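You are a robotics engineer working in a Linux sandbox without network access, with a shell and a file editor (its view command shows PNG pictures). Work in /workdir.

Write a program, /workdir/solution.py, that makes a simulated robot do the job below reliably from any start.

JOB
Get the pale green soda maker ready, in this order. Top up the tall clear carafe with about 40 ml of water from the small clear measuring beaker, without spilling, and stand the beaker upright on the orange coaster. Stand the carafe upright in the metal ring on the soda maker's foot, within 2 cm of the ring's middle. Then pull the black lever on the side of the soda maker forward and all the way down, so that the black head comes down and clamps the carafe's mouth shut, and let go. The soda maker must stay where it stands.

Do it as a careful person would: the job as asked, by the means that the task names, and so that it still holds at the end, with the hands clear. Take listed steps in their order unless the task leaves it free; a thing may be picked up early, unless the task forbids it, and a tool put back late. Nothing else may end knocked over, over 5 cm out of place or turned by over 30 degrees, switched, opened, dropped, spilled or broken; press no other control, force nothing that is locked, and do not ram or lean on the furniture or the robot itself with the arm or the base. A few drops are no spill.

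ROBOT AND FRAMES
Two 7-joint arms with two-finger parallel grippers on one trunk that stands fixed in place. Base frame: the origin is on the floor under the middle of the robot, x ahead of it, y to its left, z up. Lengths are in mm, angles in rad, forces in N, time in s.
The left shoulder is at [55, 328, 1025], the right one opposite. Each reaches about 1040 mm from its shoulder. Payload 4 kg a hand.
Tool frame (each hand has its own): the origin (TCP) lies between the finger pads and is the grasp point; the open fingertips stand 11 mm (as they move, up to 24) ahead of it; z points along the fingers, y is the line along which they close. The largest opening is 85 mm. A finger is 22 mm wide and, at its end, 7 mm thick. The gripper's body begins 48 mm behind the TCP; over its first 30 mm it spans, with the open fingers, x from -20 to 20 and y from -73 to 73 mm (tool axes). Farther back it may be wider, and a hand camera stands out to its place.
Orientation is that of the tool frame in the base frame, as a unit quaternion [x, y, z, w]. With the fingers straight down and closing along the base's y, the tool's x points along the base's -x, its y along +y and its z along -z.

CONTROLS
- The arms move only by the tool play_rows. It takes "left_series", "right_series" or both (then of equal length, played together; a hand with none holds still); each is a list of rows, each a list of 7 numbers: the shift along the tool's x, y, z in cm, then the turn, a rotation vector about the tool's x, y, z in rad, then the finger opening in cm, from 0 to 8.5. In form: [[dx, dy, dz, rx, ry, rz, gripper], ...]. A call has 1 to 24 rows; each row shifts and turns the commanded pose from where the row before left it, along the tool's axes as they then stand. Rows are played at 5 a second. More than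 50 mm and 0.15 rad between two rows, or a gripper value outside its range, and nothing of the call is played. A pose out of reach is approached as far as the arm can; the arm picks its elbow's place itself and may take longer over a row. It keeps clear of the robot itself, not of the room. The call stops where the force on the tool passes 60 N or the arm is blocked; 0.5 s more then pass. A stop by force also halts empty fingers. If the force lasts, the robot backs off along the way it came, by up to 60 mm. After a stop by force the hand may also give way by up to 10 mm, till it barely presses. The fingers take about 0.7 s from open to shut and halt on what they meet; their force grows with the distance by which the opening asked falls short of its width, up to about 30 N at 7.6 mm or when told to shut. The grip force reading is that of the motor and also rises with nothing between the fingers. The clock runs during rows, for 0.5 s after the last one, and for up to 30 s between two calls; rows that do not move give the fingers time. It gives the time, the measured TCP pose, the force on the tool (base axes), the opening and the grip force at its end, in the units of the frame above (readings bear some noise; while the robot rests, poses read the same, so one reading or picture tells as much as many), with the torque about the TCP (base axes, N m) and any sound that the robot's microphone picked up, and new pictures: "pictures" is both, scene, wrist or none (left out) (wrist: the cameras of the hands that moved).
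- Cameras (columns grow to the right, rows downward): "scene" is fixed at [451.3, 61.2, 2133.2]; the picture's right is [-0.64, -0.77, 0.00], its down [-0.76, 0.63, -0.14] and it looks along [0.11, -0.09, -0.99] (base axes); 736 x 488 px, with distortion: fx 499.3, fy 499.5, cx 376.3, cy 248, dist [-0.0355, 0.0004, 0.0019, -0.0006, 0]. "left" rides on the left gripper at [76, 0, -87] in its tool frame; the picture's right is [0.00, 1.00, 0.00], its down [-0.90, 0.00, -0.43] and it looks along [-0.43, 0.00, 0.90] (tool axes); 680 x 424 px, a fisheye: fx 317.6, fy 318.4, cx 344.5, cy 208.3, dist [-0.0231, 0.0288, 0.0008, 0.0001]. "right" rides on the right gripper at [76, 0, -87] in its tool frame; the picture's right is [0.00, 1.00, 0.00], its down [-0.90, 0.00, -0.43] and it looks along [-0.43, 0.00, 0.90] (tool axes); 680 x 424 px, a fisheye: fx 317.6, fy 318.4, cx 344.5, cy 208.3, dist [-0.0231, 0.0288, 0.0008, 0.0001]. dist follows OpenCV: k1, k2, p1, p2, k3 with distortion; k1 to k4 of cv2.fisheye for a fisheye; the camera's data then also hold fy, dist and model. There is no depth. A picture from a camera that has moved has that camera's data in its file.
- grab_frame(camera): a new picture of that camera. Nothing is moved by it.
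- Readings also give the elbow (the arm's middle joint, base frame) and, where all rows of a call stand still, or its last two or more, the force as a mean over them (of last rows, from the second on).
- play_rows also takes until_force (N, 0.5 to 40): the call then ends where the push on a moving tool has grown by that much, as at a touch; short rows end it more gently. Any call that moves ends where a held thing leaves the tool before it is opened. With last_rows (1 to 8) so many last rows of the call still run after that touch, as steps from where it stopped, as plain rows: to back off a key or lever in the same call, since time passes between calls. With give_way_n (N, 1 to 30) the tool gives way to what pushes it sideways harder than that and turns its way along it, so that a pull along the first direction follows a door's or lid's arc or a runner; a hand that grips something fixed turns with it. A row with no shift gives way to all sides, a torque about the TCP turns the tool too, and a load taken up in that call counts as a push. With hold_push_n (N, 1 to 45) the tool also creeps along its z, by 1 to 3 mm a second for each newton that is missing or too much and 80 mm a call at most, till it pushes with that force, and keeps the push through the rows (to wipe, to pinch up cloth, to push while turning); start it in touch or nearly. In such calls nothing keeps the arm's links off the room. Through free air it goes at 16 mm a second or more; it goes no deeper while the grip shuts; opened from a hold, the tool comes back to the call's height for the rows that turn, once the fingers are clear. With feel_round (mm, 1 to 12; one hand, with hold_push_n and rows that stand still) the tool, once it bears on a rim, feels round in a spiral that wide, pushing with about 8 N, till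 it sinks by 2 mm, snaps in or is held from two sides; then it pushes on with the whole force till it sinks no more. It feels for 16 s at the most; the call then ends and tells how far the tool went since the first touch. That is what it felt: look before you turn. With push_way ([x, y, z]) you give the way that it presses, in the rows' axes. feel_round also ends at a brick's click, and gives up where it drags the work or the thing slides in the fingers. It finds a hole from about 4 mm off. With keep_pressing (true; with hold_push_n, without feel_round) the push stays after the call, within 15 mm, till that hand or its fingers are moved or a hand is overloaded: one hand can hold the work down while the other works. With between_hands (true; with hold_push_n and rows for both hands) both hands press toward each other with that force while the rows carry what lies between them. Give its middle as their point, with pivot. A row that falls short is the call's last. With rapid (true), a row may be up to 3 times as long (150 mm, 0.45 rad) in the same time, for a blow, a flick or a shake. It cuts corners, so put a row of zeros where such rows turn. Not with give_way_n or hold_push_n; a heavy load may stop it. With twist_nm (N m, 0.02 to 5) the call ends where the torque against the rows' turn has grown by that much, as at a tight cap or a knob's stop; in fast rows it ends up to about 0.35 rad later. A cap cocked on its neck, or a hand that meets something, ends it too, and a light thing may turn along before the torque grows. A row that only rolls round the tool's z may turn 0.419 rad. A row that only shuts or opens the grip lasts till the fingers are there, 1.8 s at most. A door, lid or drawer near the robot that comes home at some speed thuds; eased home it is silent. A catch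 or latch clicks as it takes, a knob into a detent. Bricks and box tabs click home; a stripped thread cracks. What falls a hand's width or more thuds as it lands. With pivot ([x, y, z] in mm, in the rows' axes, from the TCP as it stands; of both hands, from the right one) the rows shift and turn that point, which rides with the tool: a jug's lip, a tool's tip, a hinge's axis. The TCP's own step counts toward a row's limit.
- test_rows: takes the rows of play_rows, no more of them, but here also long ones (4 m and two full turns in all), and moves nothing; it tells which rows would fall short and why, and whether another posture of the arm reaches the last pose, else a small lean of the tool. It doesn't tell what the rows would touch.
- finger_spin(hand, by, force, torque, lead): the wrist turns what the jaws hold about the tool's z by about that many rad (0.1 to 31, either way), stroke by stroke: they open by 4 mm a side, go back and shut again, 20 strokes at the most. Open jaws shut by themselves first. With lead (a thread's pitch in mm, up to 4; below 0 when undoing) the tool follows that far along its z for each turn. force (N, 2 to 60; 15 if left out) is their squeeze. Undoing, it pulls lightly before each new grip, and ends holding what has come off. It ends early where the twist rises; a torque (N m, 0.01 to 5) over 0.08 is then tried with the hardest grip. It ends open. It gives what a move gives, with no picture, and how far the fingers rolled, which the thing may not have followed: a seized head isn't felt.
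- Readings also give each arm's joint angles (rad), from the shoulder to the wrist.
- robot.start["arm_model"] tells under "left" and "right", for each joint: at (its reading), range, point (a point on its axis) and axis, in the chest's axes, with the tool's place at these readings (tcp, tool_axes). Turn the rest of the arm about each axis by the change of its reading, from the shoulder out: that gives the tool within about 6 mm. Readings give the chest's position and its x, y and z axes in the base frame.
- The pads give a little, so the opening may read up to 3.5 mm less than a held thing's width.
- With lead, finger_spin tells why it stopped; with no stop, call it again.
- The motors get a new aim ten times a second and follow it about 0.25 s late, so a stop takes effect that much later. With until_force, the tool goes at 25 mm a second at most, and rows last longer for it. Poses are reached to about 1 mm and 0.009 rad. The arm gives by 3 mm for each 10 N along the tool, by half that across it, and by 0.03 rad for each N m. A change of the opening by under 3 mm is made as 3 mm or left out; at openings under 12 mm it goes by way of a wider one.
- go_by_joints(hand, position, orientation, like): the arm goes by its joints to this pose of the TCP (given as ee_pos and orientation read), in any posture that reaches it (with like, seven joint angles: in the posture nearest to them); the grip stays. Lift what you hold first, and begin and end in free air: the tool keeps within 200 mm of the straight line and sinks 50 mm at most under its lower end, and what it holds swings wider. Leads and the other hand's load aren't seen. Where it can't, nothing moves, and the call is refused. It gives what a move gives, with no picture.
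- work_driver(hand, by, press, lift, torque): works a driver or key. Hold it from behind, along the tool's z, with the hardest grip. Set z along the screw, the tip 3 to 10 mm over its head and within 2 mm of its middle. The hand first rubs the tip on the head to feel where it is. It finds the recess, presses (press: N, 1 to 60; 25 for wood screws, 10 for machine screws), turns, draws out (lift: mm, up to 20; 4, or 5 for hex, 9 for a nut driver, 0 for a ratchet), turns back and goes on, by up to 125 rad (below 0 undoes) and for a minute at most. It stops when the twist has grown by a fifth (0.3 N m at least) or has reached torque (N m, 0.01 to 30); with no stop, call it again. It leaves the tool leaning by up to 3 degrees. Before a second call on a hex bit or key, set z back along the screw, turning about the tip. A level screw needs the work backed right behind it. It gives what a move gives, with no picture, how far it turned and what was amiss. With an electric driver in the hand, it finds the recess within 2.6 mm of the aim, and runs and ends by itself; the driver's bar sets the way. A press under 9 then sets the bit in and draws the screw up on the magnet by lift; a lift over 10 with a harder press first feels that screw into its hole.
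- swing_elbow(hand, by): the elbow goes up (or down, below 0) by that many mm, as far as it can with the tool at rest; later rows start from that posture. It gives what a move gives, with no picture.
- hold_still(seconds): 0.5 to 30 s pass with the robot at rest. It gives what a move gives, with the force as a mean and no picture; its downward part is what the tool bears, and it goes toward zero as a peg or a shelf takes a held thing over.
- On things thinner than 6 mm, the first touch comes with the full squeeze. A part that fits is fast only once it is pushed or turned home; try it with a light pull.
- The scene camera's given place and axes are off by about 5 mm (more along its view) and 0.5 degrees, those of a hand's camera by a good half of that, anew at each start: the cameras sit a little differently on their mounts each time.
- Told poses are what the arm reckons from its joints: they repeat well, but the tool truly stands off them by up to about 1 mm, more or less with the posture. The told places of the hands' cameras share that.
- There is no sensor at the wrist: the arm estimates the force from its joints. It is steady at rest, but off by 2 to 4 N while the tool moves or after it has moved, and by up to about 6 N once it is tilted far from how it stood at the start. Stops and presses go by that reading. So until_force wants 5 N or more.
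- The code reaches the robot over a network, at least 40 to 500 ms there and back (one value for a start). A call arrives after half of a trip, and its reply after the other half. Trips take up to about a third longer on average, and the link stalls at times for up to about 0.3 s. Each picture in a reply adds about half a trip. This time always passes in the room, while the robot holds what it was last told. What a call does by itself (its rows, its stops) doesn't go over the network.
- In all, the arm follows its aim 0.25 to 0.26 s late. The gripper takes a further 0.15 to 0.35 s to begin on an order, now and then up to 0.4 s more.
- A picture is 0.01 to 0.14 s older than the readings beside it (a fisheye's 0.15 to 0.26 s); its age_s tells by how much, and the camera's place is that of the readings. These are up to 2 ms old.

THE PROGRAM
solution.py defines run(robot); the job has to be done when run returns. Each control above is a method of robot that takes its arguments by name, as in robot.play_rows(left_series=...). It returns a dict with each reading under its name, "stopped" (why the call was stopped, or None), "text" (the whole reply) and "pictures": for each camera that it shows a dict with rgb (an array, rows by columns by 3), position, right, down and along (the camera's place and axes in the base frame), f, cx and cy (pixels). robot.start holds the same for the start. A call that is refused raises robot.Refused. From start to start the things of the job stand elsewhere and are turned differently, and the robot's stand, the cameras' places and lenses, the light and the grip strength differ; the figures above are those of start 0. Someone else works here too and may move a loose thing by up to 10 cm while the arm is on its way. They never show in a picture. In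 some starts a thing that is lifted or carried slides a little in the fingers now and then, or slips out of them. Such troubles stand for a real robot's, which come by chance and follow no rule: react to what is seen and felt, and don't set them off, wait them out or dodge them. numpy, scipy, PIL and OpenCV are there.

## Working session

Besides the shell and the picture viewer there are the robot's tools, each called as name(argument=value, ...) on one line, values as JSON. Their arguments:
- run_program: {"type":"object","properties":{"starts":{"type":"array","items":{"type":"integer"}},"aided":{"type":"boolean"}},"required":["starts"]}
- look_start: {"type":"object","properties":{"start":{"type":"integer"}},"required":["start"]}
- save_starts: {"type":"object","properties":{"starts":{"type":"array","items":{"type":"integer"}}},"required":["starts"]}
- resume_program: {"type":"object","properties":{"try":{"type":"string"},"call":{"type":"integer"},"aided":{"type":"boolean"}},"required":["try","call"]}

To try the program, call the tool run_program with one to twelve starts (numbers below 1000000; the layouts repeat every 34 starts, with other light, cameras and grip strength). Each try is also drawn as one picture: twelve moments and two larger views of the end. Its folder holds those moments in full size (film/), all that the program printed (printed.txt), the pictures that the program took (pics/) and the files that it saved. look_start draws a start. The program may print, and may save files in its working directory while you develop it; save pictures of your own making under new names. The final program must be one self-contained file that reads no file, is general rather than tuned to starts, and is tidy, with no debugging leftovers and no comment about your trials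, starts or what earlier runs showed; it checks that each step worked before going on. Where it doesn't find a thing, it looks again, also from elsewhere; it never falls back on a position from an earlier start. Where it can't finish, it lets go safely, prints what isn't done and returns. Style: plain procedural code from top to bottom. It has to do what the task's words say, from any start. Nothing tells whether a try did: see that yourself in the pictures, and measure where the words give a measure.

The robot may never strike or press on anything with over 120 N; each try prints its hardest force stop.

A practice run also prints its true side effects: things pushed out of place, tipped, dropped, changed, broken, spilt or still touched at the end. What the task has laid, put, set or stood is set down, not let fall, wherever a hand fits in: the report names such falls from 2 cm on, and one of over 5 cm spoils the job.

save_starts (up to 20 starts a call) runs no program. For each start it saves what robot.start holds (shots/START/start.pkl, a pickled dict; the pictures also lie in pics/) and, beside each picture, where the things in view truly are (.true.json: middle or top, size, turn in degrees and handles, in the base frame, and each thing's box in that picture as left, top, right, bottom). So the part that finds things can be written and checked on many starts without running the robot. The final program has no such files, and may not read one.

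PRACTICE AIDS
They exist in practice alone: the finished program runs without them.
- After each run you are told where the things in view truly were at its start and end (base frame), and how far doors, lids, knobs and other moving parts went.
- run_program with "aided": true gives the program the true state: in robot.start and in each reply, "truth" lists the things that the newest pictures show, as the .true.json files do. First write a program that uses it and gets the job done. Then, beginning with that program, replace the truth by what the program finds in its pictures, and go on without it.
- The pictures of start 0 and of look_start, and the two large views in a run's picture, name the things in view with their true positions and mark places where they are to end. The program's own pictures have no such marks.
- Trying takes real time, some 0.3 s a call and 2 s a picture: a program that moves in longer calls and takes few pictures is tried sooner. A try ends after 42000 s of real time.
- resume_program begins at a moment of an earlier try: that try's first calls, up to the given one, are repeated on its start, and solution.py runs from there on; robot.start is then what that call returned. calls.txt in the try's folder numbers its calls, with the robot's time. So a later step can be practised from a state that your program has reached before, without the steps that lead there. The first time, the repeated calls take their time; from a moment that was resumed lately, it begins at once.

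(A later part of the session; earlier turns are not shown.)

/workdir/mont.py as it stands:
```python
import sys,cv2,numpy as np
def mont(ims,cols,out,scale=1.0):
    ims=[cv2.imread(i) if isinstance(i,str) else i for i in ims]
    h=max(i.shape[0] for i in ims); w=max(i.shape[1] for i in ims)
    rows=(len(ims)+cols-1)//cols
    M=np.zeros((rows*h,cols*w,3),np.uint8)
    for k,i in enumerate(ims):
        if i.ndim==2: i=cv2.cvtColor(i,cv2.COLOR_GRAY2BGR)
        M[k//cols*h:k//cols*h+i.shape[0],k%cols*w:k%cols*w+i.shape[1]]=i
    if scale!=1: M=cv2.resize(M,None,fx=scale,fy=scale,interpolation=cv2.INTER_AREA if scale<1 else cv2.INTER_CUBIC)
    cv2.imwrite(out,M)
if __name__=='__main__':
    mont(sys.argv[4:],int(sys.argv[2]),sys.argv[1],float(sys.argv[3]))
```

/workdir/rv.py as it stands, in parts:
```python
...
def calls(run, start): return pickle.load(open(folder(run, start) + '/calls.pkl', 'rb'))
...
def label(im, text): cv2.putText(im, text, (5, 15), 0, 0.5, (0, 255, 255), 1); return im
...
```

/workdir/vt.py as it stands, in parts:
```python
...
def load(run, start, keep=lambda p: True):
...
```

View /workdir/v/a.png

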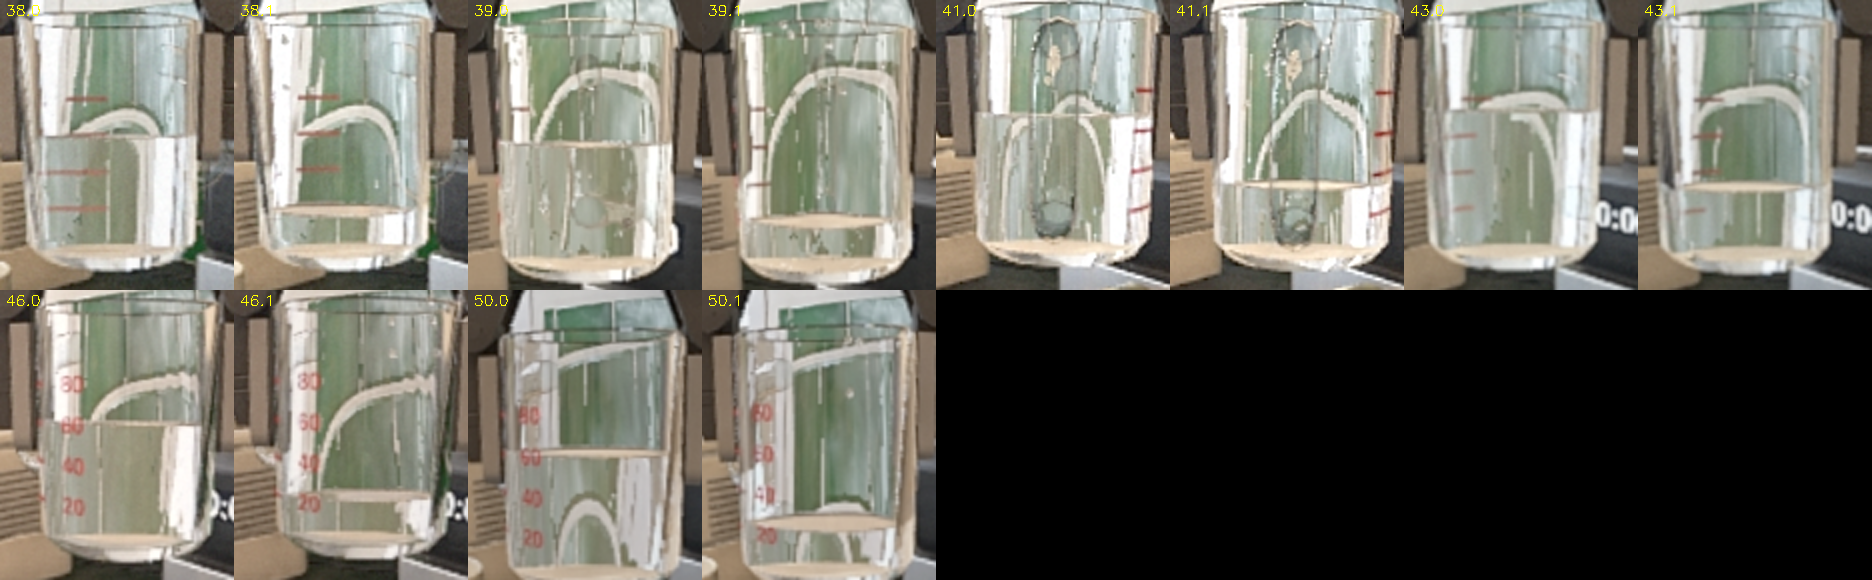

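View /workdir/runs/040_start39/film.png

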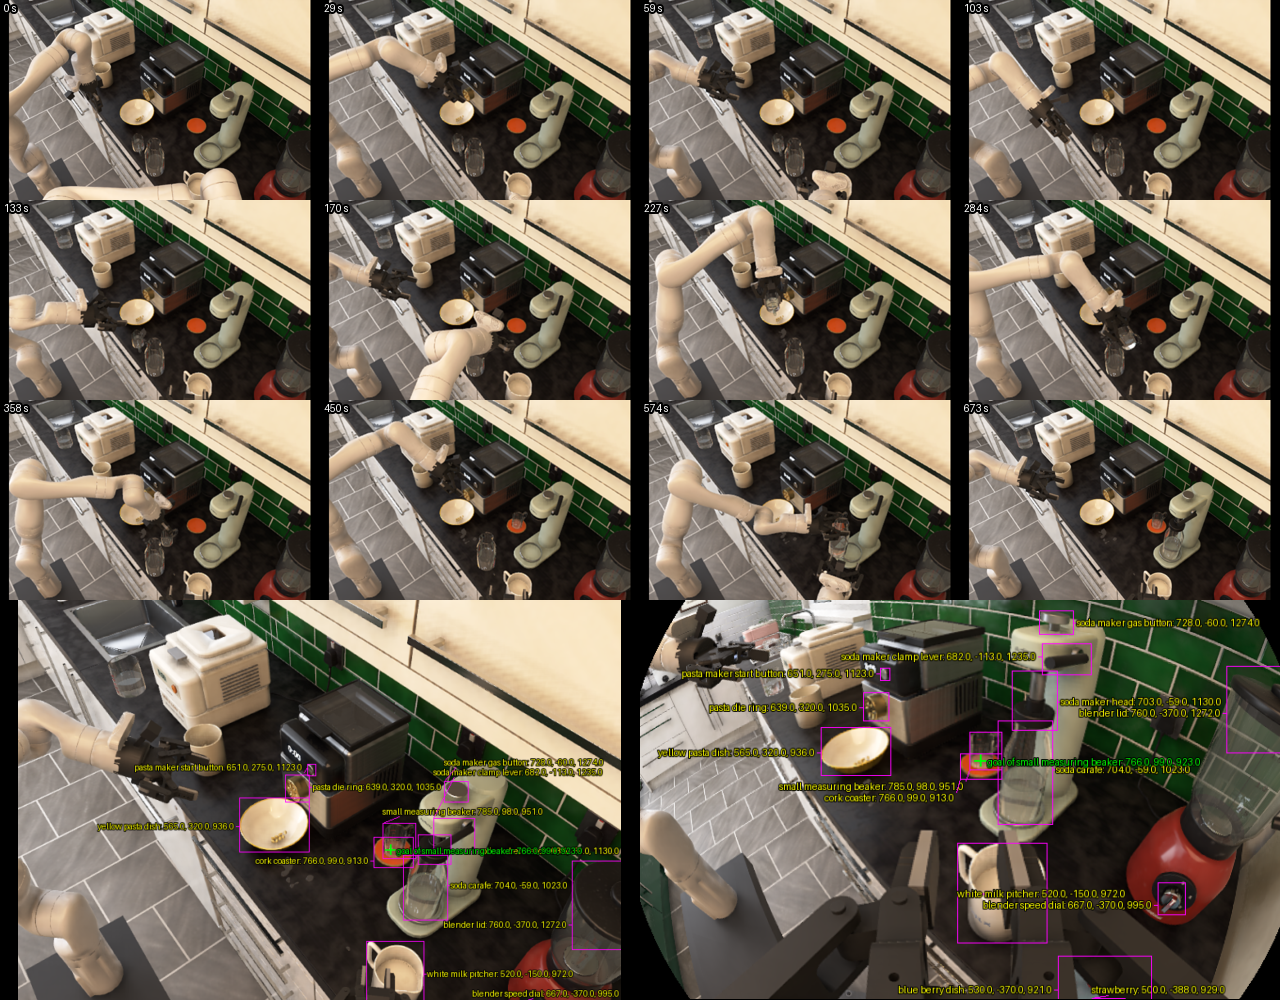

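run_program(starts=[52,57,60,64,67,102])

```text
start 52: the program ran to its end; ended at 528 s after 280 calls; force stops 0; side effects: none; picture: runs/041_start52/film.png
truly, at the start (base frame, mm): small measuring beaker middle [540.0, 220.0, 945.0], turned 180.0 degrees; soda carafe middle [500.0, 110.0, 1007.0], turned -157.0 degrees; cork coaster middle [722.0, 179.0, 913.0], turned 103.0 degrees; soda maker stand top [705.0, -10.0, 926.0], turned -90.0 degrees; soda maker clamp lever middle [720.0, -64.0, 1268.0], turned to 0.1 degrees (shut 0.0, open 85.0); strawberry middle [500.0, -338.0, 929.0], turned -154.0 degrees; strawberry middle [531.0, -297.0, 929.0], turned 86.0 degrees; blue berry dish middle [530.0, -320.0, 921.0], turned 90.0 degrees; strawberry middle [554.0, -330.0, 930.0], turned -29.0 degrees; yellow pasta dish middle [565.0, 370.0, 936.0], turned 90.0 degrees; pasta maker start button middle [651.0, 325.0, 1123.0], slid to -0.0 (shut 0.0, open 3.0); pasta die ring middle [639.0, 370.0, 1035.0], turned to 60.0 degrees (shut 0.0, open 60.0); white milk pitcher middle [520.0, -100.0, 972.0], turned -90.0 degrees; blender speed dial middle [667.0, -320.0, 995.0], turned to 0.0 degrees (shut 0.0, open 120.0); blender jug middle [760.0, -345.0, 1163.0], turned -90.0 degrees; blender lid middle [760.0, -320.0, 1272.0], turned -90.0 degrees
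truly, at the end (base frame, mm): small measuring beaker middle [740.0, 173.0, 951.0], turned -164.0 degrees; soda carafe middle [704.0, -9.0, 1023.0], turned 156.0 degrees; cork coaster middle [722.0, 179.0, 913.0], turned 103.0 degrees; soda maker clamp lever middle [683.0, -63.0, 1235.0], turned to 85.0 degrees (shut 0.0, open 85.0); pasta maker start button middle [651.0, 325.0, 1123.0], slid to -0.0 (shut 0.0, open 3.0); white milk pitcher middle [520.0, -100.0, 972.0], turned -90.0 degrees; pasta die ring middle [639.0, 370.0, 1035.0], turned to 60.0 degrees (shut 0.0, open 60.0); strawberry middle [531.0, -297.0, 929.0], turned 86.0 degrees; strawberry middle [500.0, -338.0, 929.0], turned -154.0 degrees; yellow pasta dish middle [565.0, 370.0, 936.0], turned 90.0 degrees; blue berry dish middle [530.0, -320.0, 921.0], turned 90.0 degrees; strawberry middle [554.0, -330.0, 930.0], turned -29.0 degrees; blender speed dial middle [667.0, -320.0, 995.0], turned to 0.0 degrees (shut 0.0, open 120.0); blender lid middle [760.0, -320.0, 1272.0], turned -90.0 degrees; blender jug middle [760.0, -345.0, 1163.0], turned -90.0 degrees; soda maker head middle [704.0, -10.0, 1130.0], slid to 51.9 (shut 0.0, open 53.0)
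truly, parts that move: soda maker clamp lever turns from 0 (shut) to 85 (open) degrees: 0.1 at the start, 0.1 to 85 on the way, 85 at the end; pasta maker start button slides from 0 (shut) to 3 (open) mm: -0 at the start, -0 to -0 on the way, -0 at the end; pasta die ring turns from 0 (shut) to 60 (open) degrees: 60 at the start, 60 to 60 on the way, 60 at the end; blender speed dial turns from 0 (shut) to 120 (open) degrees: 0 at the start, 0 to 0 on the way, 0 at the end; soda maker head slides from 0 (shut) to 53 (open) mm: 0.2 at the start, 0.2 to 51.9 on the way, 51.9 at the end; soda maker gas button slides from 0 (shut) to 8 (open) mm: -0 at the start, -0 to -0 on the way, -0 at the end; pasta maker lid turns from 0 (shut) to 98 (open) degrees: -0 at the start, -0 to -0 on the way, -0 at the end; cutlery top drawer slides from 0 (shut) to 445 (open) mm: 0 at the start, 0 to 0 on the way, 0 at the end
Looking again, because the beaker slipped out of the fingers
Done: about 40 ml added, beaker on the coaster, carafe clamped in the ring.

start 57: the program ran to its end; ended at 559 s after 267 calls; force stops 0; side effects: none; picture: runs/041_start57/film.png
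truly, at the start (base frame, mm): small measuring beaker middle [600.0, 237.0, 945.0], turned -10.0 degrees; soda carafe middle [588.0, 112.0, 1007.0], turned -51.0 degrees; cork coaster middle [911.0, 125.0, 913.0], turned -13.0 degrees; soda maker stand top [805.0, -10.0, 926.0], turned -90.0 degrees; soda maker clamp lever middle [820.0, -64.0, 1268.0], turned to 0.1 degrees (shut 0.0, open 85.0); strawberry middle [600.0, -338.0, 929.0], turned -154.0 degrees; strawberry middle [631.0, -297.0, 929.0], turned 86.0 degrees; blue berry dish middle [630.0, -320.0, 921.0], turned 90.0 degrees; strawberry middle [654.0, -330.0, 930.0], turned -29.0 degrees; yellow pasta dish middle [665.0, 370.0, 936.0], turned 90.0 degrees; white milk pitcher middle [620.0, -100.0, 972.0], turned -90.0 degrees; pasta maker start button middle [751.0, 325.0, 1123.0], slid to -0.0 (shut 0.0, open 3.0); pasta die ring middle [739.0, 370.0, 1035.0], turned to 60.0 degrees (shut 0.0, open 60.0); blender speed dial middle [767.0, -320.0, 995.0], turned to 0.0 degrees (shut 0.0, open 120.0)
truly, at the end (base frame, mm): small measuring beaker middle [892.0, 120.0, 951.0], turned 15.0 degrees; soda carafe middle [802.0, -8.0, 1023.0], turned -68.0 degrees; cork coaster middle [911.0, 125.0, 913.0], turned -13.0 degrees; soda maker stand top [803.0, -10.0, 926.0], turned -91.0 degrees; soda maker clamp lever middle [781.0, -63.0, 1237.0], turned to 81.3 degrees (shut 0.0, open 85.0); white milk pitcher middle [620.0, -100.0, 972.0], turned -90.0 degrees; pasta maker start button middle [751.0, 325.0, 1123.0], slid to -0.0 (shut 0.0, open 3.0); strawberry middle [600.0, -338.0, 929.0], turned -154.0 degrees; strawberry middle [631.0, -297.0, 929.0], turned 86.0 degrees; pasta die ring middle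 [739.0, 370.0, 1035.0], turned to 60.0 degrees (shut 0.0, open 60.0); blue berry dish middle [630.0, -320.0, 921.0], turned 90.0 degrees; yellow pasta dish middle [665.0, 370.0, 936.0], turned 90.0 degrees; strawberry middle [654.0, -330.0, 930.0], turned -29.0 degrees
truly, parts that move: soda maker clamp lever turns from 0 (shut) to 85 (open) degrees: 0.1 at the start, 0.1 to 81.4 on the way, 81.3 at the end; pasta maker start button slides from 0 (shut) to 3 (open) mm: -0 at the start, -0 to -0 on the way, -0 at the end; pasta die ring turns from 0 (shut) to 60 (open) degrees: 60 at the start, 60 to 60 on the way, 60 at the end; blender speed dial turns from 0 (shut) to 120 (open) degrees: 0 at the start, 0 to 0 on the way, 0 at the end; soda maker head slides from 0 (shut) to 53 (open) mm: 0.2 at the start, 0.2 to 51.9 on the way, 51.9 at the end; soda maker gas button slides from 0 (shut) to 8 (open) mm: -0 at the start, -0 to -0 on the way, -0 at the end; pasta maker lid turns from 0 (shut) to 98 (open) degrees: -0 at the start, -0 to -0 on the way, -0 at the end; cutlery top drawer slides from 0 (shut) to 445 (open) mm: 0 at the start, 0 to 0 on the way, 0 at the end
Done: about 38 ml added, beaker on the coaster, carafe clamped in the ring.

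start 60: the program ran to its end; ended at 426 s after 205 calls; force stops 0; side effects: none; picture: runs/041_start60/film.png
truly, at the start (base frame, mm): small measuring beaker middle [533.0, 164.0, 945.0], turned 67.0 degrees; soda carafe middle [554.0, -23.0, 1007.0], turned 177.0 degrees; cork coaster middle [700.0, 136.0, 913.0], turned -134.0 degrees; soda maker stand top [705.0, -60.0, 926.0], turned -90.0 degrees; soda maker clamp lever middle [720.0, -114.0, 1268.0], turned to 0.1 degrees (shut 0.0, open 85.0); strawberry middle [500.0, -388.0, 929.0], turned -154.0 degrees; strawberry middle [531.0, -347.0, 929.0], turned 86.0 degrees; blue berry dish middle [530.0, -370.0, 921.0], turned 90.0 degrees; strawberry middle [554.0, -380.0, 930.0], turned -29.0 degrees; yellow pasta dish middle [565.0, 320.0, 936.0], turned 90.0 degrees; white milk pitcher middle [520.0, -150.0, 972.0], turned -90.0 degrees; pasta die ring middle [639.0, 320.0, 1035.0], turned to 60.0 degrees (shut 0.0, open 60.0); pasta maker start button middle [651.0, 275.0, 1123.0], slid to -0.0 (shut 0.0, open 3.0); blender speed dial middle [667.0, -370.0, 995.0], turned to 0.0 degrees (shut 0.0, open 120.0); blender jug middle [760.0, -395.0, 1163.0], turned -90.0 degrees; blender lid middle [760.0, -370.0, 1272.0], turned -90.0 degrees
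truly, at the end (base frame, mm): small measuring beaker middle [719.0, 124.0, 951.0], turned 180.0 degrees; soda carafe middle [705.0, -60.0, 1023.0], turned 161.0 degrees; cork coaster middle [700.0, 136.0, 913.0], turned -133.0 degrees; soda maker clamp lever middle [684.0, -114.0, 1236.0], turned to 84.3 degrees (shut 0.0, open 85.0); pasta maker start button middle [651.0, 275.0, 1123.0], slid to -0.0 (shut 0.0, open 3.0); white milk pitcher middle [520.0, -150.0, 972.0], turned -90.0 degrees; pasta die ring middle [639.0, 320.0, 1035.0], turned to 60.0 degrees (shut 0.0, open 60.0); yellow pasta dish middle [565.0, 320.0, 936.0], turned 90.0 degrees; strawberry middle [531.0, -347.0, 929.0], turned 86.0 degrees; strawberry middle [500.0, -388.0, 929.0], turned -154.0 degrees; soda maker head middle [705.0, -60.0, 1130.0], slid to 51.9 (shut 0.0, open 53.0); blue berry dish middle [530.0, -370.0, 921.0], turned 90.0 degrees; soda maker gas button middle [730.0, -60.0, 1274.0], slid to -0.0 (shut 0.0, open 8.0); strawberry middle [554.0, -380.0, 930.0], turned -29.0 degrees; blender speed dial middle [667.0, -370.0, 995.0], turned to 0.0 degrees (shut 0.0, open 120.0); blender lid middle [760.0, -370.0, 1272.0], turned -90.0 degrees
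truly, parts that move: soda maker clamp lever turns from 0 (shut) to 85 (open) degrees: 0.1 at the start, 0.1 to 84.4 on the way, 84.3 at the end; pasta die ring turns from 0 (shut) to 60 (open) degrees: 60 at the start, 60 to 60 on the way, 60 at the end; pasta maker start button slides from 0 (shut) to 3 (open) mm: -0 at the start, -0 to -0 on the way, -0 at the end; blender speed dial turns from 0 (shut) to 120 (open) degrees: 0 at the start, 0 to 0 on the way, 0 at the end; soda maker head slides from 0 (shut) to 53 (open) mm: 0.2 at the start, 0.2 to 51.9 on the way, 51.9 at the end; soda maker gas button slides from 0 (shut) to 8 (open) mm: -0 at the start, -0 to -0 on the way, -0 at the end; pasta maker lid turns from 0 (shut) to 98 (open) degrees: -0 at the start, -0 to -0 on the way, -0 at the end; cutlery top drawer slides from 0 (shut) to 445 (open) mm: 0 at the start, 0 to 0 on the way, 0 at the end
Done: about 40 ml added, beaker on the coaster, carafe clamped in the ring.

start 64: the program ran to its end; ended at 484 s after 259 calls; force stops 0; side effects: none; picture: runs/041_start64/film.png
truly, at the start (base frame, mm): small measuring beaker middle [632.0, 160.0, 945.0], turned 39.0 degrees; soda carafe middle [614.0, 0.0, 1007.0], turned -34.0 degrees; cork coaster middle [797.0, 105.0, 913.0], turned 120.0 degrees; soda maker stand top [755.0, -60.0, 926.0], turned -90.0 degrees; soda maker clamp lever middle [770.0, -114.0, 1268.0], turned to 0.1 degrees (shut 0.0, open 85.0); strawberry middle [550.0, -388.0, 929.0], turned -154.0 degrees; strawberry middle [581.0, -347.0, 929.0], turned 86.0 degrees; blue berry dish middle [580.0, -370.0, 921.0], turned 90.0 degrees; strawberry middle [604.0, -380.0, 930.0], turned -29.0 degrees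; white milk pitcher middle [570.0, -150.0, 972.0], turned -90.0 degrees; yellow pasta dish middle [615.0, 320.0, 936.0], turned 90.0 degrees; pasta die ring middle [689.0, 320.0, 1035.0], turned to 60.0 degrees (shut 0.0, open 60.0); pasta maker start button middle [701.0, 275.0, 1123.0], slid to -0.0 (shut 0.0, open 3.0); blender speed dial middle [717.0, -370.0, 995.0], turned to 0.0 degrees (shut 0.0, open 120.0); flour crock middle [610.0, 660.0, 965.0], turned -90.0 degrees; blender jug middle [810.0, -395.0, 1163.0], turned -90.0 degrees
truly, at the end (base frame, mm): small measuring beaker middle [814.0, 113.0, 951.0], turned -152.0 degrees; soda carafe middle [751.0, -61.0, 1023.0], turned -50.0 degrees; cork coaster middle [797.0, 105.0, 913.0], turned 119.0 degrees; soda maker clamp lever middle [731.0, -114.0, 1235.0], turned to 85.0 degrees (shut 0.0, open 85.0); pasta maker start button middle [701.0, 275.0, 1123.0], slid to -0.0 (shut 0.0, open 3.0); white milk pitcher middle [570.0, -150.0, 972.0], turned -90.0 degrees; pasta die ring middle [689.0, 320.0, 1035.0], turned to 60.0 degrees (shut 0.0, open 60.0); yellow pasta dish middle [615.0, 320.0, 936.0], turned 90.0 degrees; strawberry middle [581.0, -347.0, 929.0], turned 86.0 degrees; strawberry middle [550.0, -388.0, 929.0], turned -154.0 degrees; blue berry dish middle [580.0, -370.0, 921.0], turned 90.0 degrees; strawberry middle [604.0, -380.0, 930.0], turned -29.0 degrees; soda maker head middle [753.0, -60.0, 1130.0], slid to 51.9 (shut 0.0, open 53.0); soda maker gas button middle [778.0, -61.0, 1274.0], slid to -0.0 (shut 0.0, open 8.0); blender speed dial middle [717.0, -370.0, 995.0], turned to 0.0 degrees (shut 0.0, open 120.0); blender lid middle [810.0, -370.0, 1272.0], turned -90.0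 degrees
truly, parts that move: soda maker clamp lever turns from 0 (shut) to 85 (open) degrees: 0.1 at the start, 0.1 to 85 on the way, 85 at the end; pasta die ring turns from 0 (shut) to 60 (open) degrees: 60 at the start, 60 to 60 on the way, 60 at the end; pasta maker start button slides from 0 (shut) to 3 (open) mm: -0 at the start, -0 to -0 on the way, -0 at the end; blender speed dial turns from 0 (shut) to 120 (open) degrees: 0 at the start, 0 to 0 on the way, 0 at the end; soda maker head slides from 0 (shut) to 53 (open) mm: 0.2 at the start, 0.2 to 51.9 on the way, 51.9 at the end; soda maker gas button slides from 0 (shut) to 8 (open) mm: -0 at the start, -0 to -0 on the way, -0 at the end; pasta maker lid turns from 0 (shut) to 98 (open) degrees: -0 at the start, -0 to -0 on the way, -0 at the end; cutlery top drawer slides from 0 (shut) to 445 (open) mm: 0 at the start, 0 to 0 on the way, 0 at the end
Done: about 39 ml added, beaker on the coaster, carafe clamped in the ring.

start 67: the program ran to its end; ended at 1359 s after 529 calls; force stops 0; side effects: egg measure tipped; spilled 22 ml or g; something was spilt; picture: runs/041_start67/film.png
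truly, at the start (base frame, mm): small measuring beaker middle [640.0, 170.0, 945.0], turned 180.0 degrees; soda carafe middle [618.0, 68.0, 1007.0], turned -51.0 degrees; cork coaster middle [781.0, 118.0, 913.0], turned -56.0 degrees; soda maker stand top [805.0, -60.0, 926.0], turned -90.0 degrees; soda maker clamp lever middle [820.0, -114.0, 1268.0], turned to 0.1 degrees (shut 0.0, open 85.0); strawberry middle [600.0, -388.0, 929.0], turned -154.0 degrees; strawberry middle [631.0, -347.0, 929.0], turned 86.0 degrees; blue berry dish middle [630.0, -370.0, 921.0], turned 90.0 degrees; white milk pitcher middle [620.0, -150.0, 972.0], turned -90.0 degrees; strawberry middle [654.0, -380.0, 930.0], turned -29.0 degrees; yellow pasta dish middle [665.0, 320.0, 936.0], turned 90.0 degrees; pasta die ring middle [739.0, 320.0, 1035.0], turned to 60.0 degrees (shut 0.0, open 60.0); pasta maker start button middle [751.0, 275.0, 1123.0], slid to -0.0 (shut 0.0, open 3.0); blender speed dial middle [767.0, -370.0, 995.0], turned to 0.0 degrees (shut 0.0, open 120.0)
truly, at the end (base frame, mm): small measuring beaker middle [658.0, 200.0, 929.0], turned 160.0 degrees; soda carafe middle [609.0, 51.0, 1007.0], turned -53.0 degrees; cork coaster middle [781.0, 118.0, 913.0], turned -56.0 degrees; soda maker stand top [805.0, -60.0, 926.0], turned -90.0 degrees; soda maker clamp lever middle [820.0, -114.0, 1268.0], turned to 0.1 degrees (shut 0.0, open 85.0); white milk pitcher middle [620.0, -150.0, 972.0], turned -90.0 degrees; strawberry middle [631.0, -347.0, 929.0], turned 86.0 degrees; strawberry middle [600.0, -388.0, 929.0], turned -154.0 degrees; pasta maker start button middle [751.0, 275.0, 1123.0], slid to -0.0 (shut 0.0, open 3.0); blue berry dish middle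 [630.0, -370.0, 921.0], turned 90.0 degrees; soda maker head middle [805.0, -60.0, 1182.0], slid to 0.2 (shut 0.0, open 53.0); strawberry middle [654.0, -380.0, 930.0], turned -29.0 degrees; soda maker gas button middle [830.0, -60.0, 1274.0], slid to -0.0 (shut 0.0, open 8.0)
truly, parts that move: soda maker clamp lever turns from 0 (shut) to 85 (open) degrees: 0.1 at the start, 0.1 to 0.1 on the way, 0.1 at the end; pasta die ring turns from 0 (shut) to 60 (open) degrees: 60 at the start, 60 to 60 on the way, 60 at the end; pasta maker start button slides from 0 (shut) to 3 (open) mm: -0 at the start, -0 to -0 on the way, -0 at the end; blender speed dial turns from 0 (shut) to 120 (open) degrees: 0 at the start, 0 to 0 on the way, 0 at the end; soda maker head slides from 0 (shut) to 53 (open) mm: 0.2 at the start, 0.2 to 0.2 on the way, 0.2 at the end; soda maker gas button slides from 0 (shut) to 8 (open) mm: -0 at the start, -0 to -0 on the way, -0 at the end; pasta maker lid turns from 0 (shut) to 98 (open) degrees: -0 at the start, -0 to -0 on the way, -0 at the end; cutlery top drawer slides from 0 (shut) to 445 (open) mm: 0 at the start, 0 to 0 on the way, 0 at the end
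Looking again, because there is no room for the hand
Looking again, because the beaker slipped out of the fingers
Looking again, because the beaker was not found
Looking again, because the beaker was not found
Looking again, because the beaker was not found
Looking again, because the beaker was not found
Looking again, because the beaker was not found
Looking again, because the beaker was not found
Looking again, because the beaker was not found
Looking again, because the beaker was not found
Looking again, because the beaker was not found
Looking again, because the beaker was not found
Not done: stand the beaker on the coaster, stand the carafe in the ring, pull the lever down, clear the hands

start 102: the program ran to its end; ended at 495 s after 255 calls; force stops 0; side effects: none; picture: runs/041_start102/film.png
truly, at the start (base frame, mm): small measuring beaker middle [492.0, 169.0, 945.0], turned -48.0 degrees; soda carafe middle [469.0, 42.0, 1007.0], turned -118.0 degrees; cork coaster middle [816.0, 136.0, 913.0], turned -27.0 degrees; soda maker stand top [705.0, -60.0, 926.0], turned -90.0 degrees; soda maker clamp lever middle [720.0, -114.0, 1268.0], turned to 0.1 degrees (shut 0.0, open 85.0); strawberry middle [500.0, -388.0, 929.0], turned -154.0 degrees; strawberry middle [531.0, -347.0, 929.0], turned 86.0 degrees; blue berry dish middle [530.0, -370.0, 921.0], turned 90.0 degrees; strawberry middle [554.0, -380.0, 930.0], turned -29.0 degrees; yellow pasta dish middle [565.0, 320.0, 936.0], turned 90.0 degrees; white milk pitcher middle [520.0, -150.0, 972.0], turned -90.0 degrees; pasta die ring middle [639.0, 320.0, 1035.0], turned to 60.0 degrees (shut 0.0, open 60.0); pasta maker start button middle [651.0, 275.0, 1123.0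], slid to -0.0 (shut 0.0, open 3.0); blender speed dial middle [667.0, -370.0, 995.0], turned to 0.0 degrees (shut 0.0, open 120.0); blender jug middle [760.0, -395.0, 1163.0], turned -90.0 degrees; blender lid middle [760.0, -370.0, 1272.0], turned -90.0 degrees
truly, at the end (base frame, mm): small measuring beaker middle [798.0, 120.0, 951.0], turned 18.0 degrees; soda carafe middle [702.0, -60.0, 1023.0], turned -148.0 degrees; cork coaster middle [816.0, 136.0, 913.0], turned -27.0 degrees; soda maker clamp lever middle [682.0, -114.0, 1235.0], turned to 84.5 degrees (shut 0.0, open 85.0); pasta maker start button middle [651.0, 275.0, 1123.0], slid to -0.0 (shut 0.0, open 3.0); white milk pitcher middle [520.0, -150.0, 972.0], turned -90.0 degrees; pasta die ring middle [639.0, 320.0, 1035.0], turned to 60.0 degrees (shut 0.0, open 60.0); yellow pasta dish middle [565.0, 320.0, 936.0], turned 90.0 degrees; strawberry middle [531.0, -347.0, 929.0], turned 86.0 degrees; strawberry middle [500.0, -388.0, 929.0], turned -154.0 degrees; soda maker head middle [703.0, -60.0, 1130.0], slid to 51.9 (shut 0.0, open 53.0); blue berry dish middle [530.0, -370.0, 921.0], turned 90.0 degrees; soda maker gas button middle [728.0, -60.0, 1274.0], slid to -0.0 (shut 0.0, open 8.0); strawberry middle [554.0, -380.0, 930.0], turned -29.0 degrees; blender speed dial middle [667.0, -370.0, 995.0], turned to 0.0 degrees (shut 0.0, open 120.0); blender lid middle [760.0, -370.0, 1272.0], turned -90.0 degrees
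truly, parts that move: soda maker clamp lever turns from 0 (shut) to 85 (open) degrees: 0.1 at the start, 0.1 to 84.7 on the way, 84.5 at the end; pasta die ring turns from 0 (shut) to 60 (open) degrees: 60 at the start, 60 to 60 on the way, 60 at the end; pasta maker start button slides from 0 (shut) to 3 (open) mm: -0 at the start, -0 to -0 on the way, -0 at the end; blender speed dial turns from 0 (shut) to 120 (open) degrees: 0 at the start, 0 to 0 on the way, 0 at the end; soda maker head slides from 0 (shut) to 53 (open) mm: 0.2 at the start, 0.2 to 51.9 on the way, 51.9 at the end; soda maker gas button slides from 0 (shut) to 8 (open) mm: -0 at the start, -0 to -0 on the way, -0 at the end; pasta maker lid turns from 0 (shut) to 98 (open) degrees: -0 at the start, -0 to -0 on the way, -0 at the end; blender drive turns from 0 (shut) to 180 (open) degrees: 0 at the start, 0 to 0 on the way, 0 at the end
Done: about 40 ml added, beaker on the coaster, carafe clamped in the ring.
```

```bash
cd /workdir; md5sum solution.py src_040/solution_final.py; ls runs/041_start67 | head; head -3 runs/041_start67/calls.txt | cut -c1-300; wc -l runs/041_start67/calls.txt; cat runs/041_start67/printed.txt | head -5
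```

```text
a64ae577f6d953324e9eff8886c03c94  solution.py
a64ae577f6d953324e9eff8886c03c94  src_040/solution_final.py
calls.txt
film
film.png
pics
printed.txt
solution.py
1 8.4 s go_by_joints
2 17.2 s go_by_joints
3 21.8 s go_by_joints
525 runs/041_start67/calls.txt
Looking again, because there is no room for the hand
Looking again, because the beaker slipped out of the fingers
Looking again, because the beaker was not found
Looking again, because the beaker was not found
Looking again, because the beaker was not found
```

View /workdir/runs/041_start67/film.png

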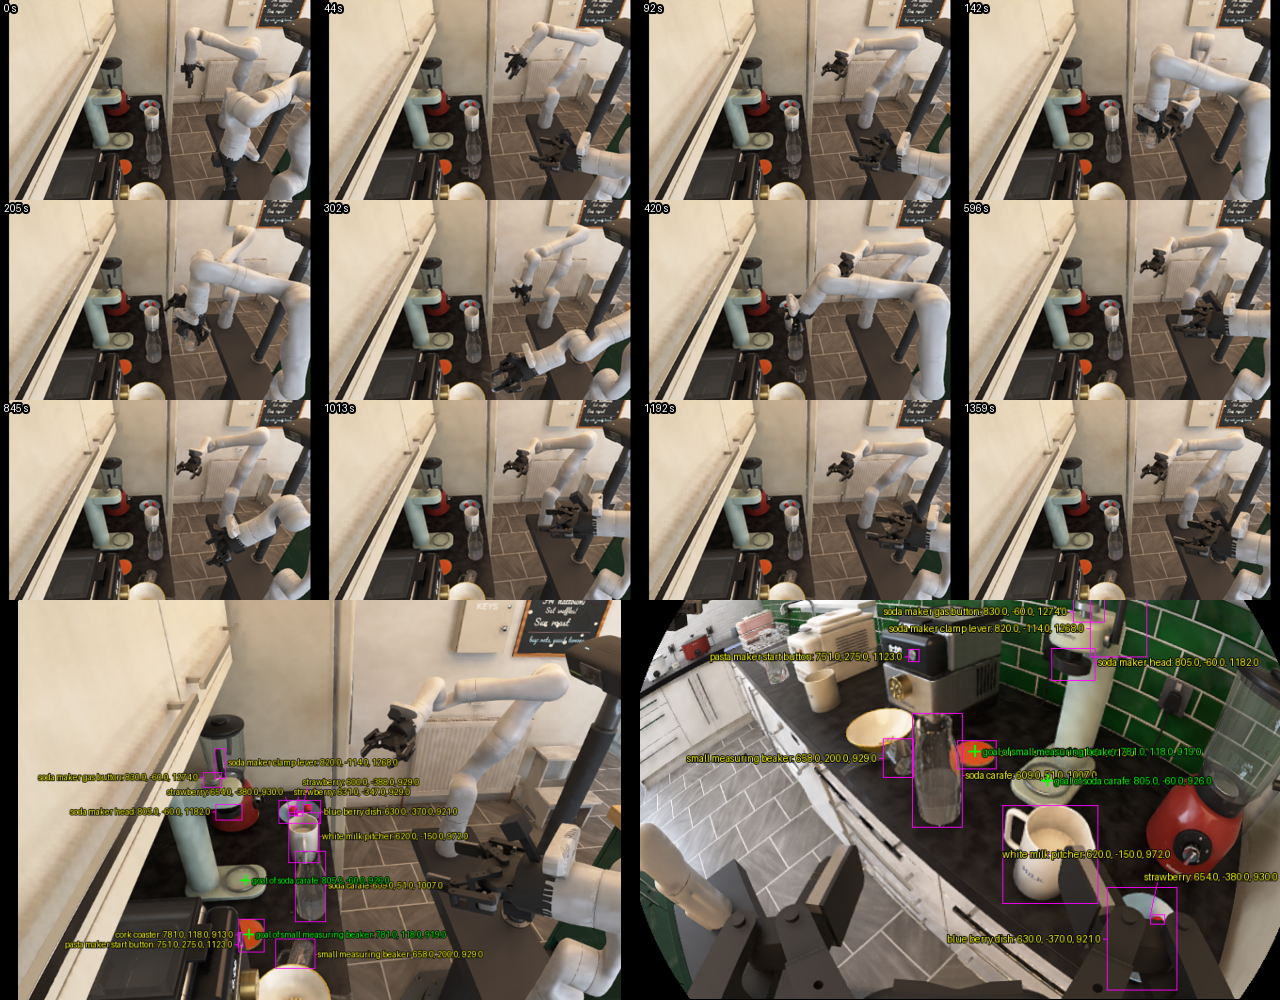

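```bash
cd /workdir && awk '$2>225 && $2<560' runs/041_start67/calls.txt | cut -c1-60 | awk '{printf "%s:%s:%s ", $1,int($2),substr($4,1,4)}' | fold -w 200; echo; python - <<'E'
import glob, json, numpy as np
F=sorted(glob.glob('runs/041_start67/pics/*_left.json'),key=lambda f:int(f.split('/')[-1].split('_')[0]))
for f in F[:48]:
    j=json.load(open(f)); r,d,a=map(np.array,(j['right'],j['down'],j['along']))
    x=-0.9*d-0.43*a; z=-0.43*d+0.9*a; tcp=np.array(j['position'])-76*x+87*z
    print(f.split('/')[-1][:-10], j.get('time',''), np.round(tcp).astype(int).tolist(), 'az%.0f p%.0f'%(np.degrees(np.arctan2(*(x+z)[1::-1])),np.degrees(np.arcsin(np.clip(-z[2],-1,1)))),end=' | ')
E
```

```text
92:226:play 93:227:play 94:230:play 95:231:play 96:234:play 97:235:hold 98:235:grab 99:236:grab 100:238:play 101:241:go_b 102:243:go_b 103:250:go_b 104:253:go_b 105:254:play 106:255:hold 107:255:grab 
108:256:grab 109:257:play 110:261:play 111:263:play 112:265:play 113:266:hold 114:266:grab 115:269:play 116:274:go_b 117:276:go_b 118:282:go_b 119:284:go_b 120:286:hold 121:286:grab 122:286:grab 123:2
90:play 124:293:go_b 125:295:go_b 126:301:go_b 127:307:go_b 128:309:hold 129:309:grab 130:314:go_b 131:315:hold 132:315:grab 133:320:go_b 134:324:go_b 135:325:hold 136:326:grab 137:337:go_b 138:339:go
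_b 139:340:hold 140:341:grab 141:341:grab 142:344:play 143:346:play 144:348:play 145:350:play 146:352:play 147:353:hold 148:353:grab 149:354:grab 150:355:play 151:357:go_b 152:359:go_b 153:361:go_b 15
4:364:go_b 155:365:play 156:366:hold 157:367:grab 158:367:grab 159:369:play 160:372:play 161:375:play 162:376:play 163:378:hold 164:378:grab 165:389:play 166:390:hold 167:391:grab 168:393:hold 169:393
:grab 170:394:grab 171:397:play 172:398:play 173:400:play 174:402:play 175:404:play 176:406:hold 177:406:grab 178:406:grab 179:409:play 180:414:go_b 181:417:go_b 182:420:go_b 183:423:go_b 184:426:go_b
 185:427:play 186:428:hold 187:429:grab 188:429:grab 189:430:play 190:434:play 191:437:play 192:438:play 193:440:hold 194:440:grab 195:444:play 196:446:go_b 197:448:hold 198:448:grab 199:448:grab 200:
452:play 201:453:play 202:455:play 203:457:play 204:459:play 205:461:hold 206:461:grab 207:461:grab 208:463:play 209:475:go_b 210:478:go_b 211:483:go_b 212:487:go_b 213:488:play 214:490:hold 215:490:g
rab 216:490:grab 217:492:play 218:496:play 219:498:play 220:499:play 221:501:hold 222:501:grab 223:504:play 224:506:play 225:508:play 226:514:go_b 227:517:go_b 228:521:go_b 229:522:hold 230:522:grab 2
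31:527:go_b 232:528:hold 233:529:grab 234:531:go_b 235:533:go_b 236:536:go_b 237:538:go_b 238:541:go_b 239:542:hold 240:542:grab 241:545:go_b 242:546:hold 243:546:grab 244:550:go_b 245:554:go_b 246:55
5:hold 247:555:grab 248:559:go_b 
000  [373, 334, 1129] az-180 p86 | 008  [422, 120, 1222] az-12 p28 | 013  [524, 187, 1224] az-26 p47 | 018  [495, 402, 1227] az-62 p22 | 022  [397, 292, 1234] az-41 p20 | 049  [620, 169, 1053] az39 p86 | 057  [619, 168, 984] az48 p86 | 066  [471, 210, 1234] az45 p86 | 079  [471, 210, 1203] az45 p86 | 084  [661, 44, 1184] az3 p66 | 096  [471, 210, 1234] az45 p86 | 114  [591, 189, 1054] az37 p86 | 123  [591, 190, 1054] az35 p86 | 133  [558, 177, 1034] az20 p32 | 141  [592, 190, 984] az17 p32 | 150  [731, 138, 1040] az-25 p32 | 174  [554, 188, 1034] az2 p32 | 182  [556, 188, 1035] az3 p31 | 192  [588, 78, 1144] az-20 p8 | 200  [625, 64, 1110] az-20 p8 | 203  [617, 46, 1111] az-20 p8 | 205  [617, 46, 1111] az-20 p8 | 214  [576, 62, 1146] az-20 p9 | 225  [592, 181, 1053] az97 p77 | 232  [591, 189, 984] az93 p77 | 237  [615, 164, 1053] az128 p77 | 245  [617, 164, 1053] az128 p77 | 255  [574, 169, 1035] az-1 p32 | 263  [610, 171, 984] az-0 p32 | 271  [423, 90, 1222] az-5 p28 | 275  [523, 154, 1224] az-12 p49 | 282  [497, 374, 1224] az-60 p25 | 285  [400, 262, 1232] az-37 p22 | 307  [439, 144, 1221] az-19 p29 | 310  [544, 214, 1224] az-41 p47 | 316  [513, 427, 1228] az-67 p21 | 319  [416, 316, 1234] az-46 p20 | 338  [392, 114, 1225] az-10 p25 | 342  [496, 179, 1225] az-19 p44 | 346  [465, 398, 1228] az-57 p22 | 349  [368, 287, 1236] az-37 p18 | 368  [445, 104, 1221] az-9 p31 | 371  [545, 172, 1225] az-24 p52 | 375  [520, 387, 1225] az-65 p25 | 378  [423, 275, 1232] az-42 p23 | 397  [414, 149, 1224] az-18 p26 | 400  [520, 217, 1225] az-36 p44 | 404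  [487, 432, 1230] az-63 p20 | 
```

```bash
cd /workdir && python - <<'E'
import cv2
from mont import mont
import rv
mont([rv.label(cv2.imread(f'runs/041_start67/pics/{n}_left.png'),n) for n in ('255','263','275','150')],2,'v/a.png')
E
```

```text
(no output)
```

View /workdir/v/a.png

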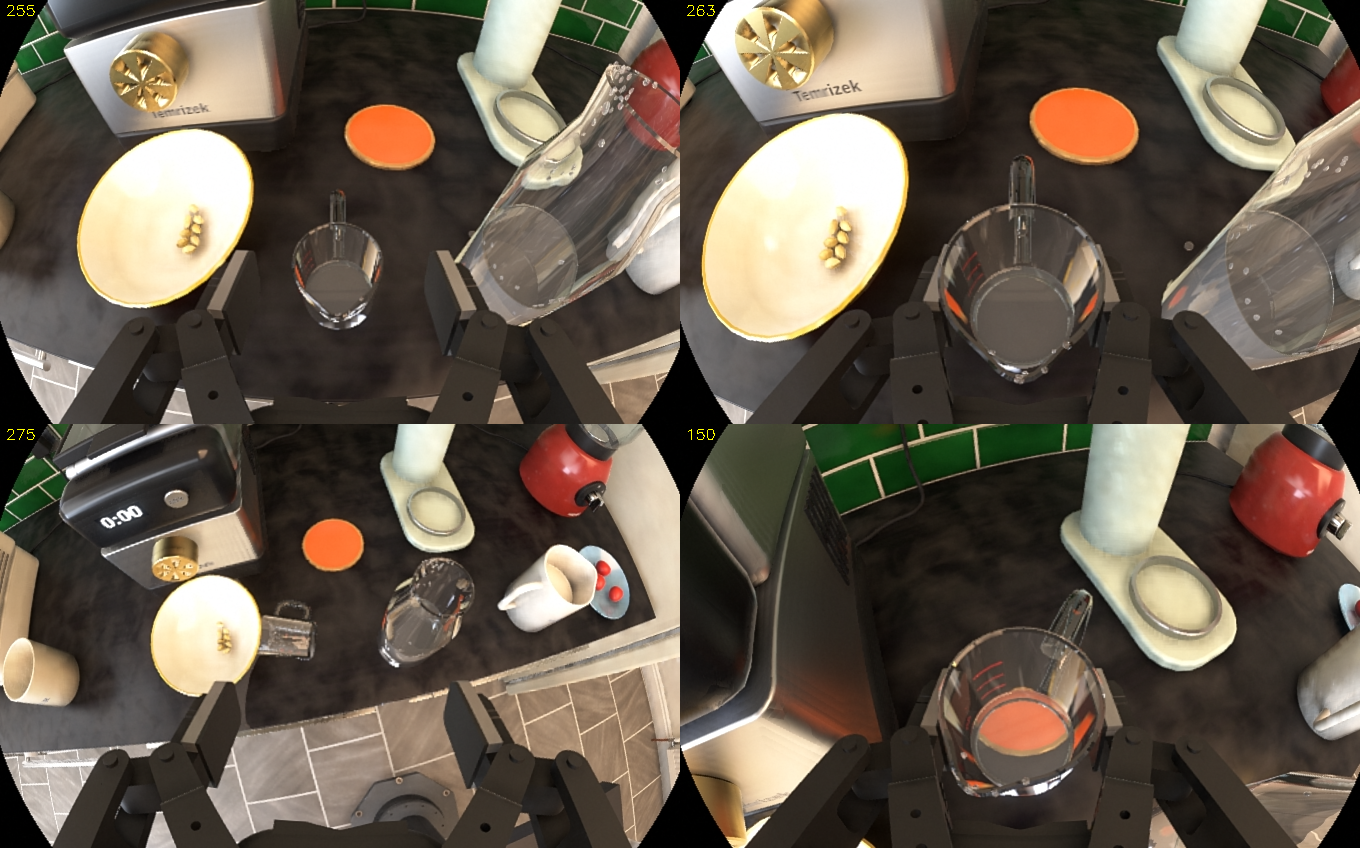

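```bash
cd /workdir && python - <<'E'
import pickle, glob, numpy as np
for d in sorted(glob.glob('runs/018_*')+glob.glob('runs/017_*')+['runs/039_start62','runs/039_start42']):
    C=pickle.load(open(d+'/calls.pkl','rb')); out=[]
    for c in C:
        if c['stack'][:1]==['clamp'] and c['stack'][1:]==['play']:
            r=c['reply']; p=np.array(r['right_ee_pos']); m=c['at']['maker'][:3,3]+[15,-56,322]; v=p-m
            out.append('%.0f/r%.0f F%s%s'%(np.degrees(np.arctan2(-v[0],v[2])),np.hypot(v[0],v[2]),np.round(r['right_ft_force']).astype(int).tolist(),' '+r['stopped'][11:17] if r['stopped'] else ''))
    print(d[5:],' | '.join(out))
E
tail -22 runs/041_start57/calls.txt | tr '\n' ';'
```

```text
017_start0 60/r79 F[9, 3, 9] | 77/r82 F[2, 3, 12] | 86/r82 F[4, 3, 4] row 18
017_start16 59/r79 F[3, -5, 6] | 77/r81 F[1, -4, 6] | 85/r81 F[0, -4, 2] row 19
017_start18 59/r80 F[1, 2, 6] | 78/r82 F[-3, 0, 6] | 85/r82 F[-2, -1, 3] row 16
017_start23 58/r79 F[4, 1, 5] | 75/r81 F[1, 0, 7] | 86/r82 F[0, 1, 1] row 21
017_start26 58/r80 F[6, 2, 4] | 75/r82 F[2, 2, 7] | 85/r82 F[0, 0, 0] row 18
017_start33 59/r80 F[4, -1, 5] | 76/r82 F[2, -2, 8] | 85/r82 F[2, -3, 2] row 20
017_start5 58/r80 F[6, 1, 8] | 76/r82 F[1, 1, 12] | 85/r82 F[-1, 0, 3] row 20
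017_start7 56/r81 F[4, 1, 6] | 73/r82 F[0, -1, 8] | 84/r82 F[-2, -2, 1] row 19
018_start35 59/r79 F[6, 4, -3] | 76/r81 F[2, 1, 1] | 85/r81 F[1, 3, -6] row 17
018_start36 59/r80 F[4, 3, 6] | 77/r82 F[0, 2, 6] | 84/r82 F[2, 2, 3] row 17
018_start37 57/r79 F[6, -1, 4] | 75/r81 F[2, -1, 6] | 83/r81 F[5, 0, 1] row 18
018_start40 58/r78 F[10, 4, 5] | 76/r80 F[8, 3, 6] | 84/r80 F[4, 3, 0] row 16
018_start42 59/r81 F[2, 2, 9] | 73/r85 F[-5, 2, 12] | 86/r83 F[-4, 1, 3] row 12
018_start44 59/r80 F[2, 1, 4] | 77/r82 F[-3, 0, 7] | 85/r82 F[-1, 0, 2] row 19
018_start45 57/r81 F[10, 5, 9] | 73/r82 F[5, 8, 11] | 85/r83 F[3, 6, 1] row 22
018_start58 58/r80 F[1, -5, 3] | 75/r82 F[0, -4, 6] | 84/r82 F[-1, -5, 2] row 18
039_start42 59/r84 F[0, 2, 10] | 70/r88 F[-7, 2, 13] | 86/r82 F[-8, -1, 1] row 13
039_start62 58/r81 F[3, -3, 5] | 76/r82 F[-1, -3, 7] | 85/r83 F[-2, -3, 2] row 20
245 503.1 s go_by_joints;246 504.4 s hold_still;247 504.8 s grab_frame;248 505.3 s grab_frame;249 509.1 s play_rows;250 511.0 s play_rows;251 516.7 s play_rows;252 519.1 s play_rows;253 520.8 s play_rows;254 522.5 s play_rows;255 525.3 s play_rows;256 528.7 s play_rows;257 530.0 s hold_still;258 530.4 s grab_frame;259 533.8 s go_by_joints;260 536.1 s go_by_joints;261 538.8 s go_by_joints;262 541.5 s go_by_joints;263 544.5 s go_by_joints;264 548.5 s go_by_joints;265 554.9 s go_by_joints;266 558.7 s go_by_joints;
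```

```bash
cd /workdir && cat > slipwhere.py <<'E'
"""Left-hand poses at the pictures just before each new survey of a final-build try."""
import glob, json, numpy as np, sys
for d in sys.argv[1:]:
    F=sorted(glob.glob(f'runs/{d}/pics/*_left.json'),key=lambda f:int(f.split('/')[-1].split('_')[0])); R=[]
    for f in F:
        j=json.load(open(f)); r,dn,a=map(np.array,(j['right'],j['down'],j['along']))
        x=-0.9*dn-0.43*a; z=-0.43*dn+0.9*a; tcp=np.array(j['position'])-76*x+87*z
        R.append((f.split('/')[-1][:-10],np.round(tcp).astype(int),np.degrees(np.arcsin(np.clip(-z[2],-1,1)))))
    for k in range(6,len(R)-1):
        if R[k][1][2]<1000 and R[k+1][1][2]>1200 and R[k+1][2]<50: print(d,R[k][0],R[k][1].tolist(),'pitch %.0f'%R[k][2])
E
python slipwhere.py 020_start51 033_start62 040_start39 041_start52 041_start67; grep -l -i 'beaker slipped' runs/*/printed.txt | tr '\n' ' '; python - <<'E'
import pickle, glob, numpy as np
g=[]
for d in sorted(glob.glob('runs/018_*')+glob.glob('runs/017_*')):
    C=pickle.load(open(d+'/calls.pkl','rb'))
    v=[c['reply']['left_finger_gap'] for c in C if c['held']=='beaker' and 'left_finger_gap' in c['reply']]
    g.append((min(v),max(v)))
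print(g)
E
```

```text
020_start51 057 [569, 222, 984] pitch 86
033_start62 061 [609, 133, 983] pitch 86
033_start62 203 [633, 49, 985] pitch 44
033_start62 283 [612, 70, 985] pitch 44
040_start39 057 [472, 169, 984] pitch 86
041_start52 144 [511, 232, 985] pitch 44
041_start67 263 [610, 171, 984] pitch 32
runs/010_start12/printed.txt runs/014_start0/printed.txt runs/014_start23/printed.txt runs/016_start16/printed.txt runs/016_start23/printed.txt runs/017_start33/printed.txt runs/018_start37/printed.txt runs/020_start51/printed.txt runs/033_start62/printed.txt runs/033_start68/printed.txt runs/040_start39/printed.txt runs/041_start52/printed.txt runs/041_start67/printed.txt [(49.5, 50.8), (49.7, 51.7), (51.2, 52.0), (49.6, 51.8), (49.6, 49.6), (26.5, 50.7), (49.6, 50.4), (49.6, 52.0), (49.1, 49.6), (51.4, 52.1), (36.7, 52.6), (50.0, 51.6), (49.1, 49.5), (49.1, 50.4), (49.6, 50.7), (49.6, 50.7)]
```

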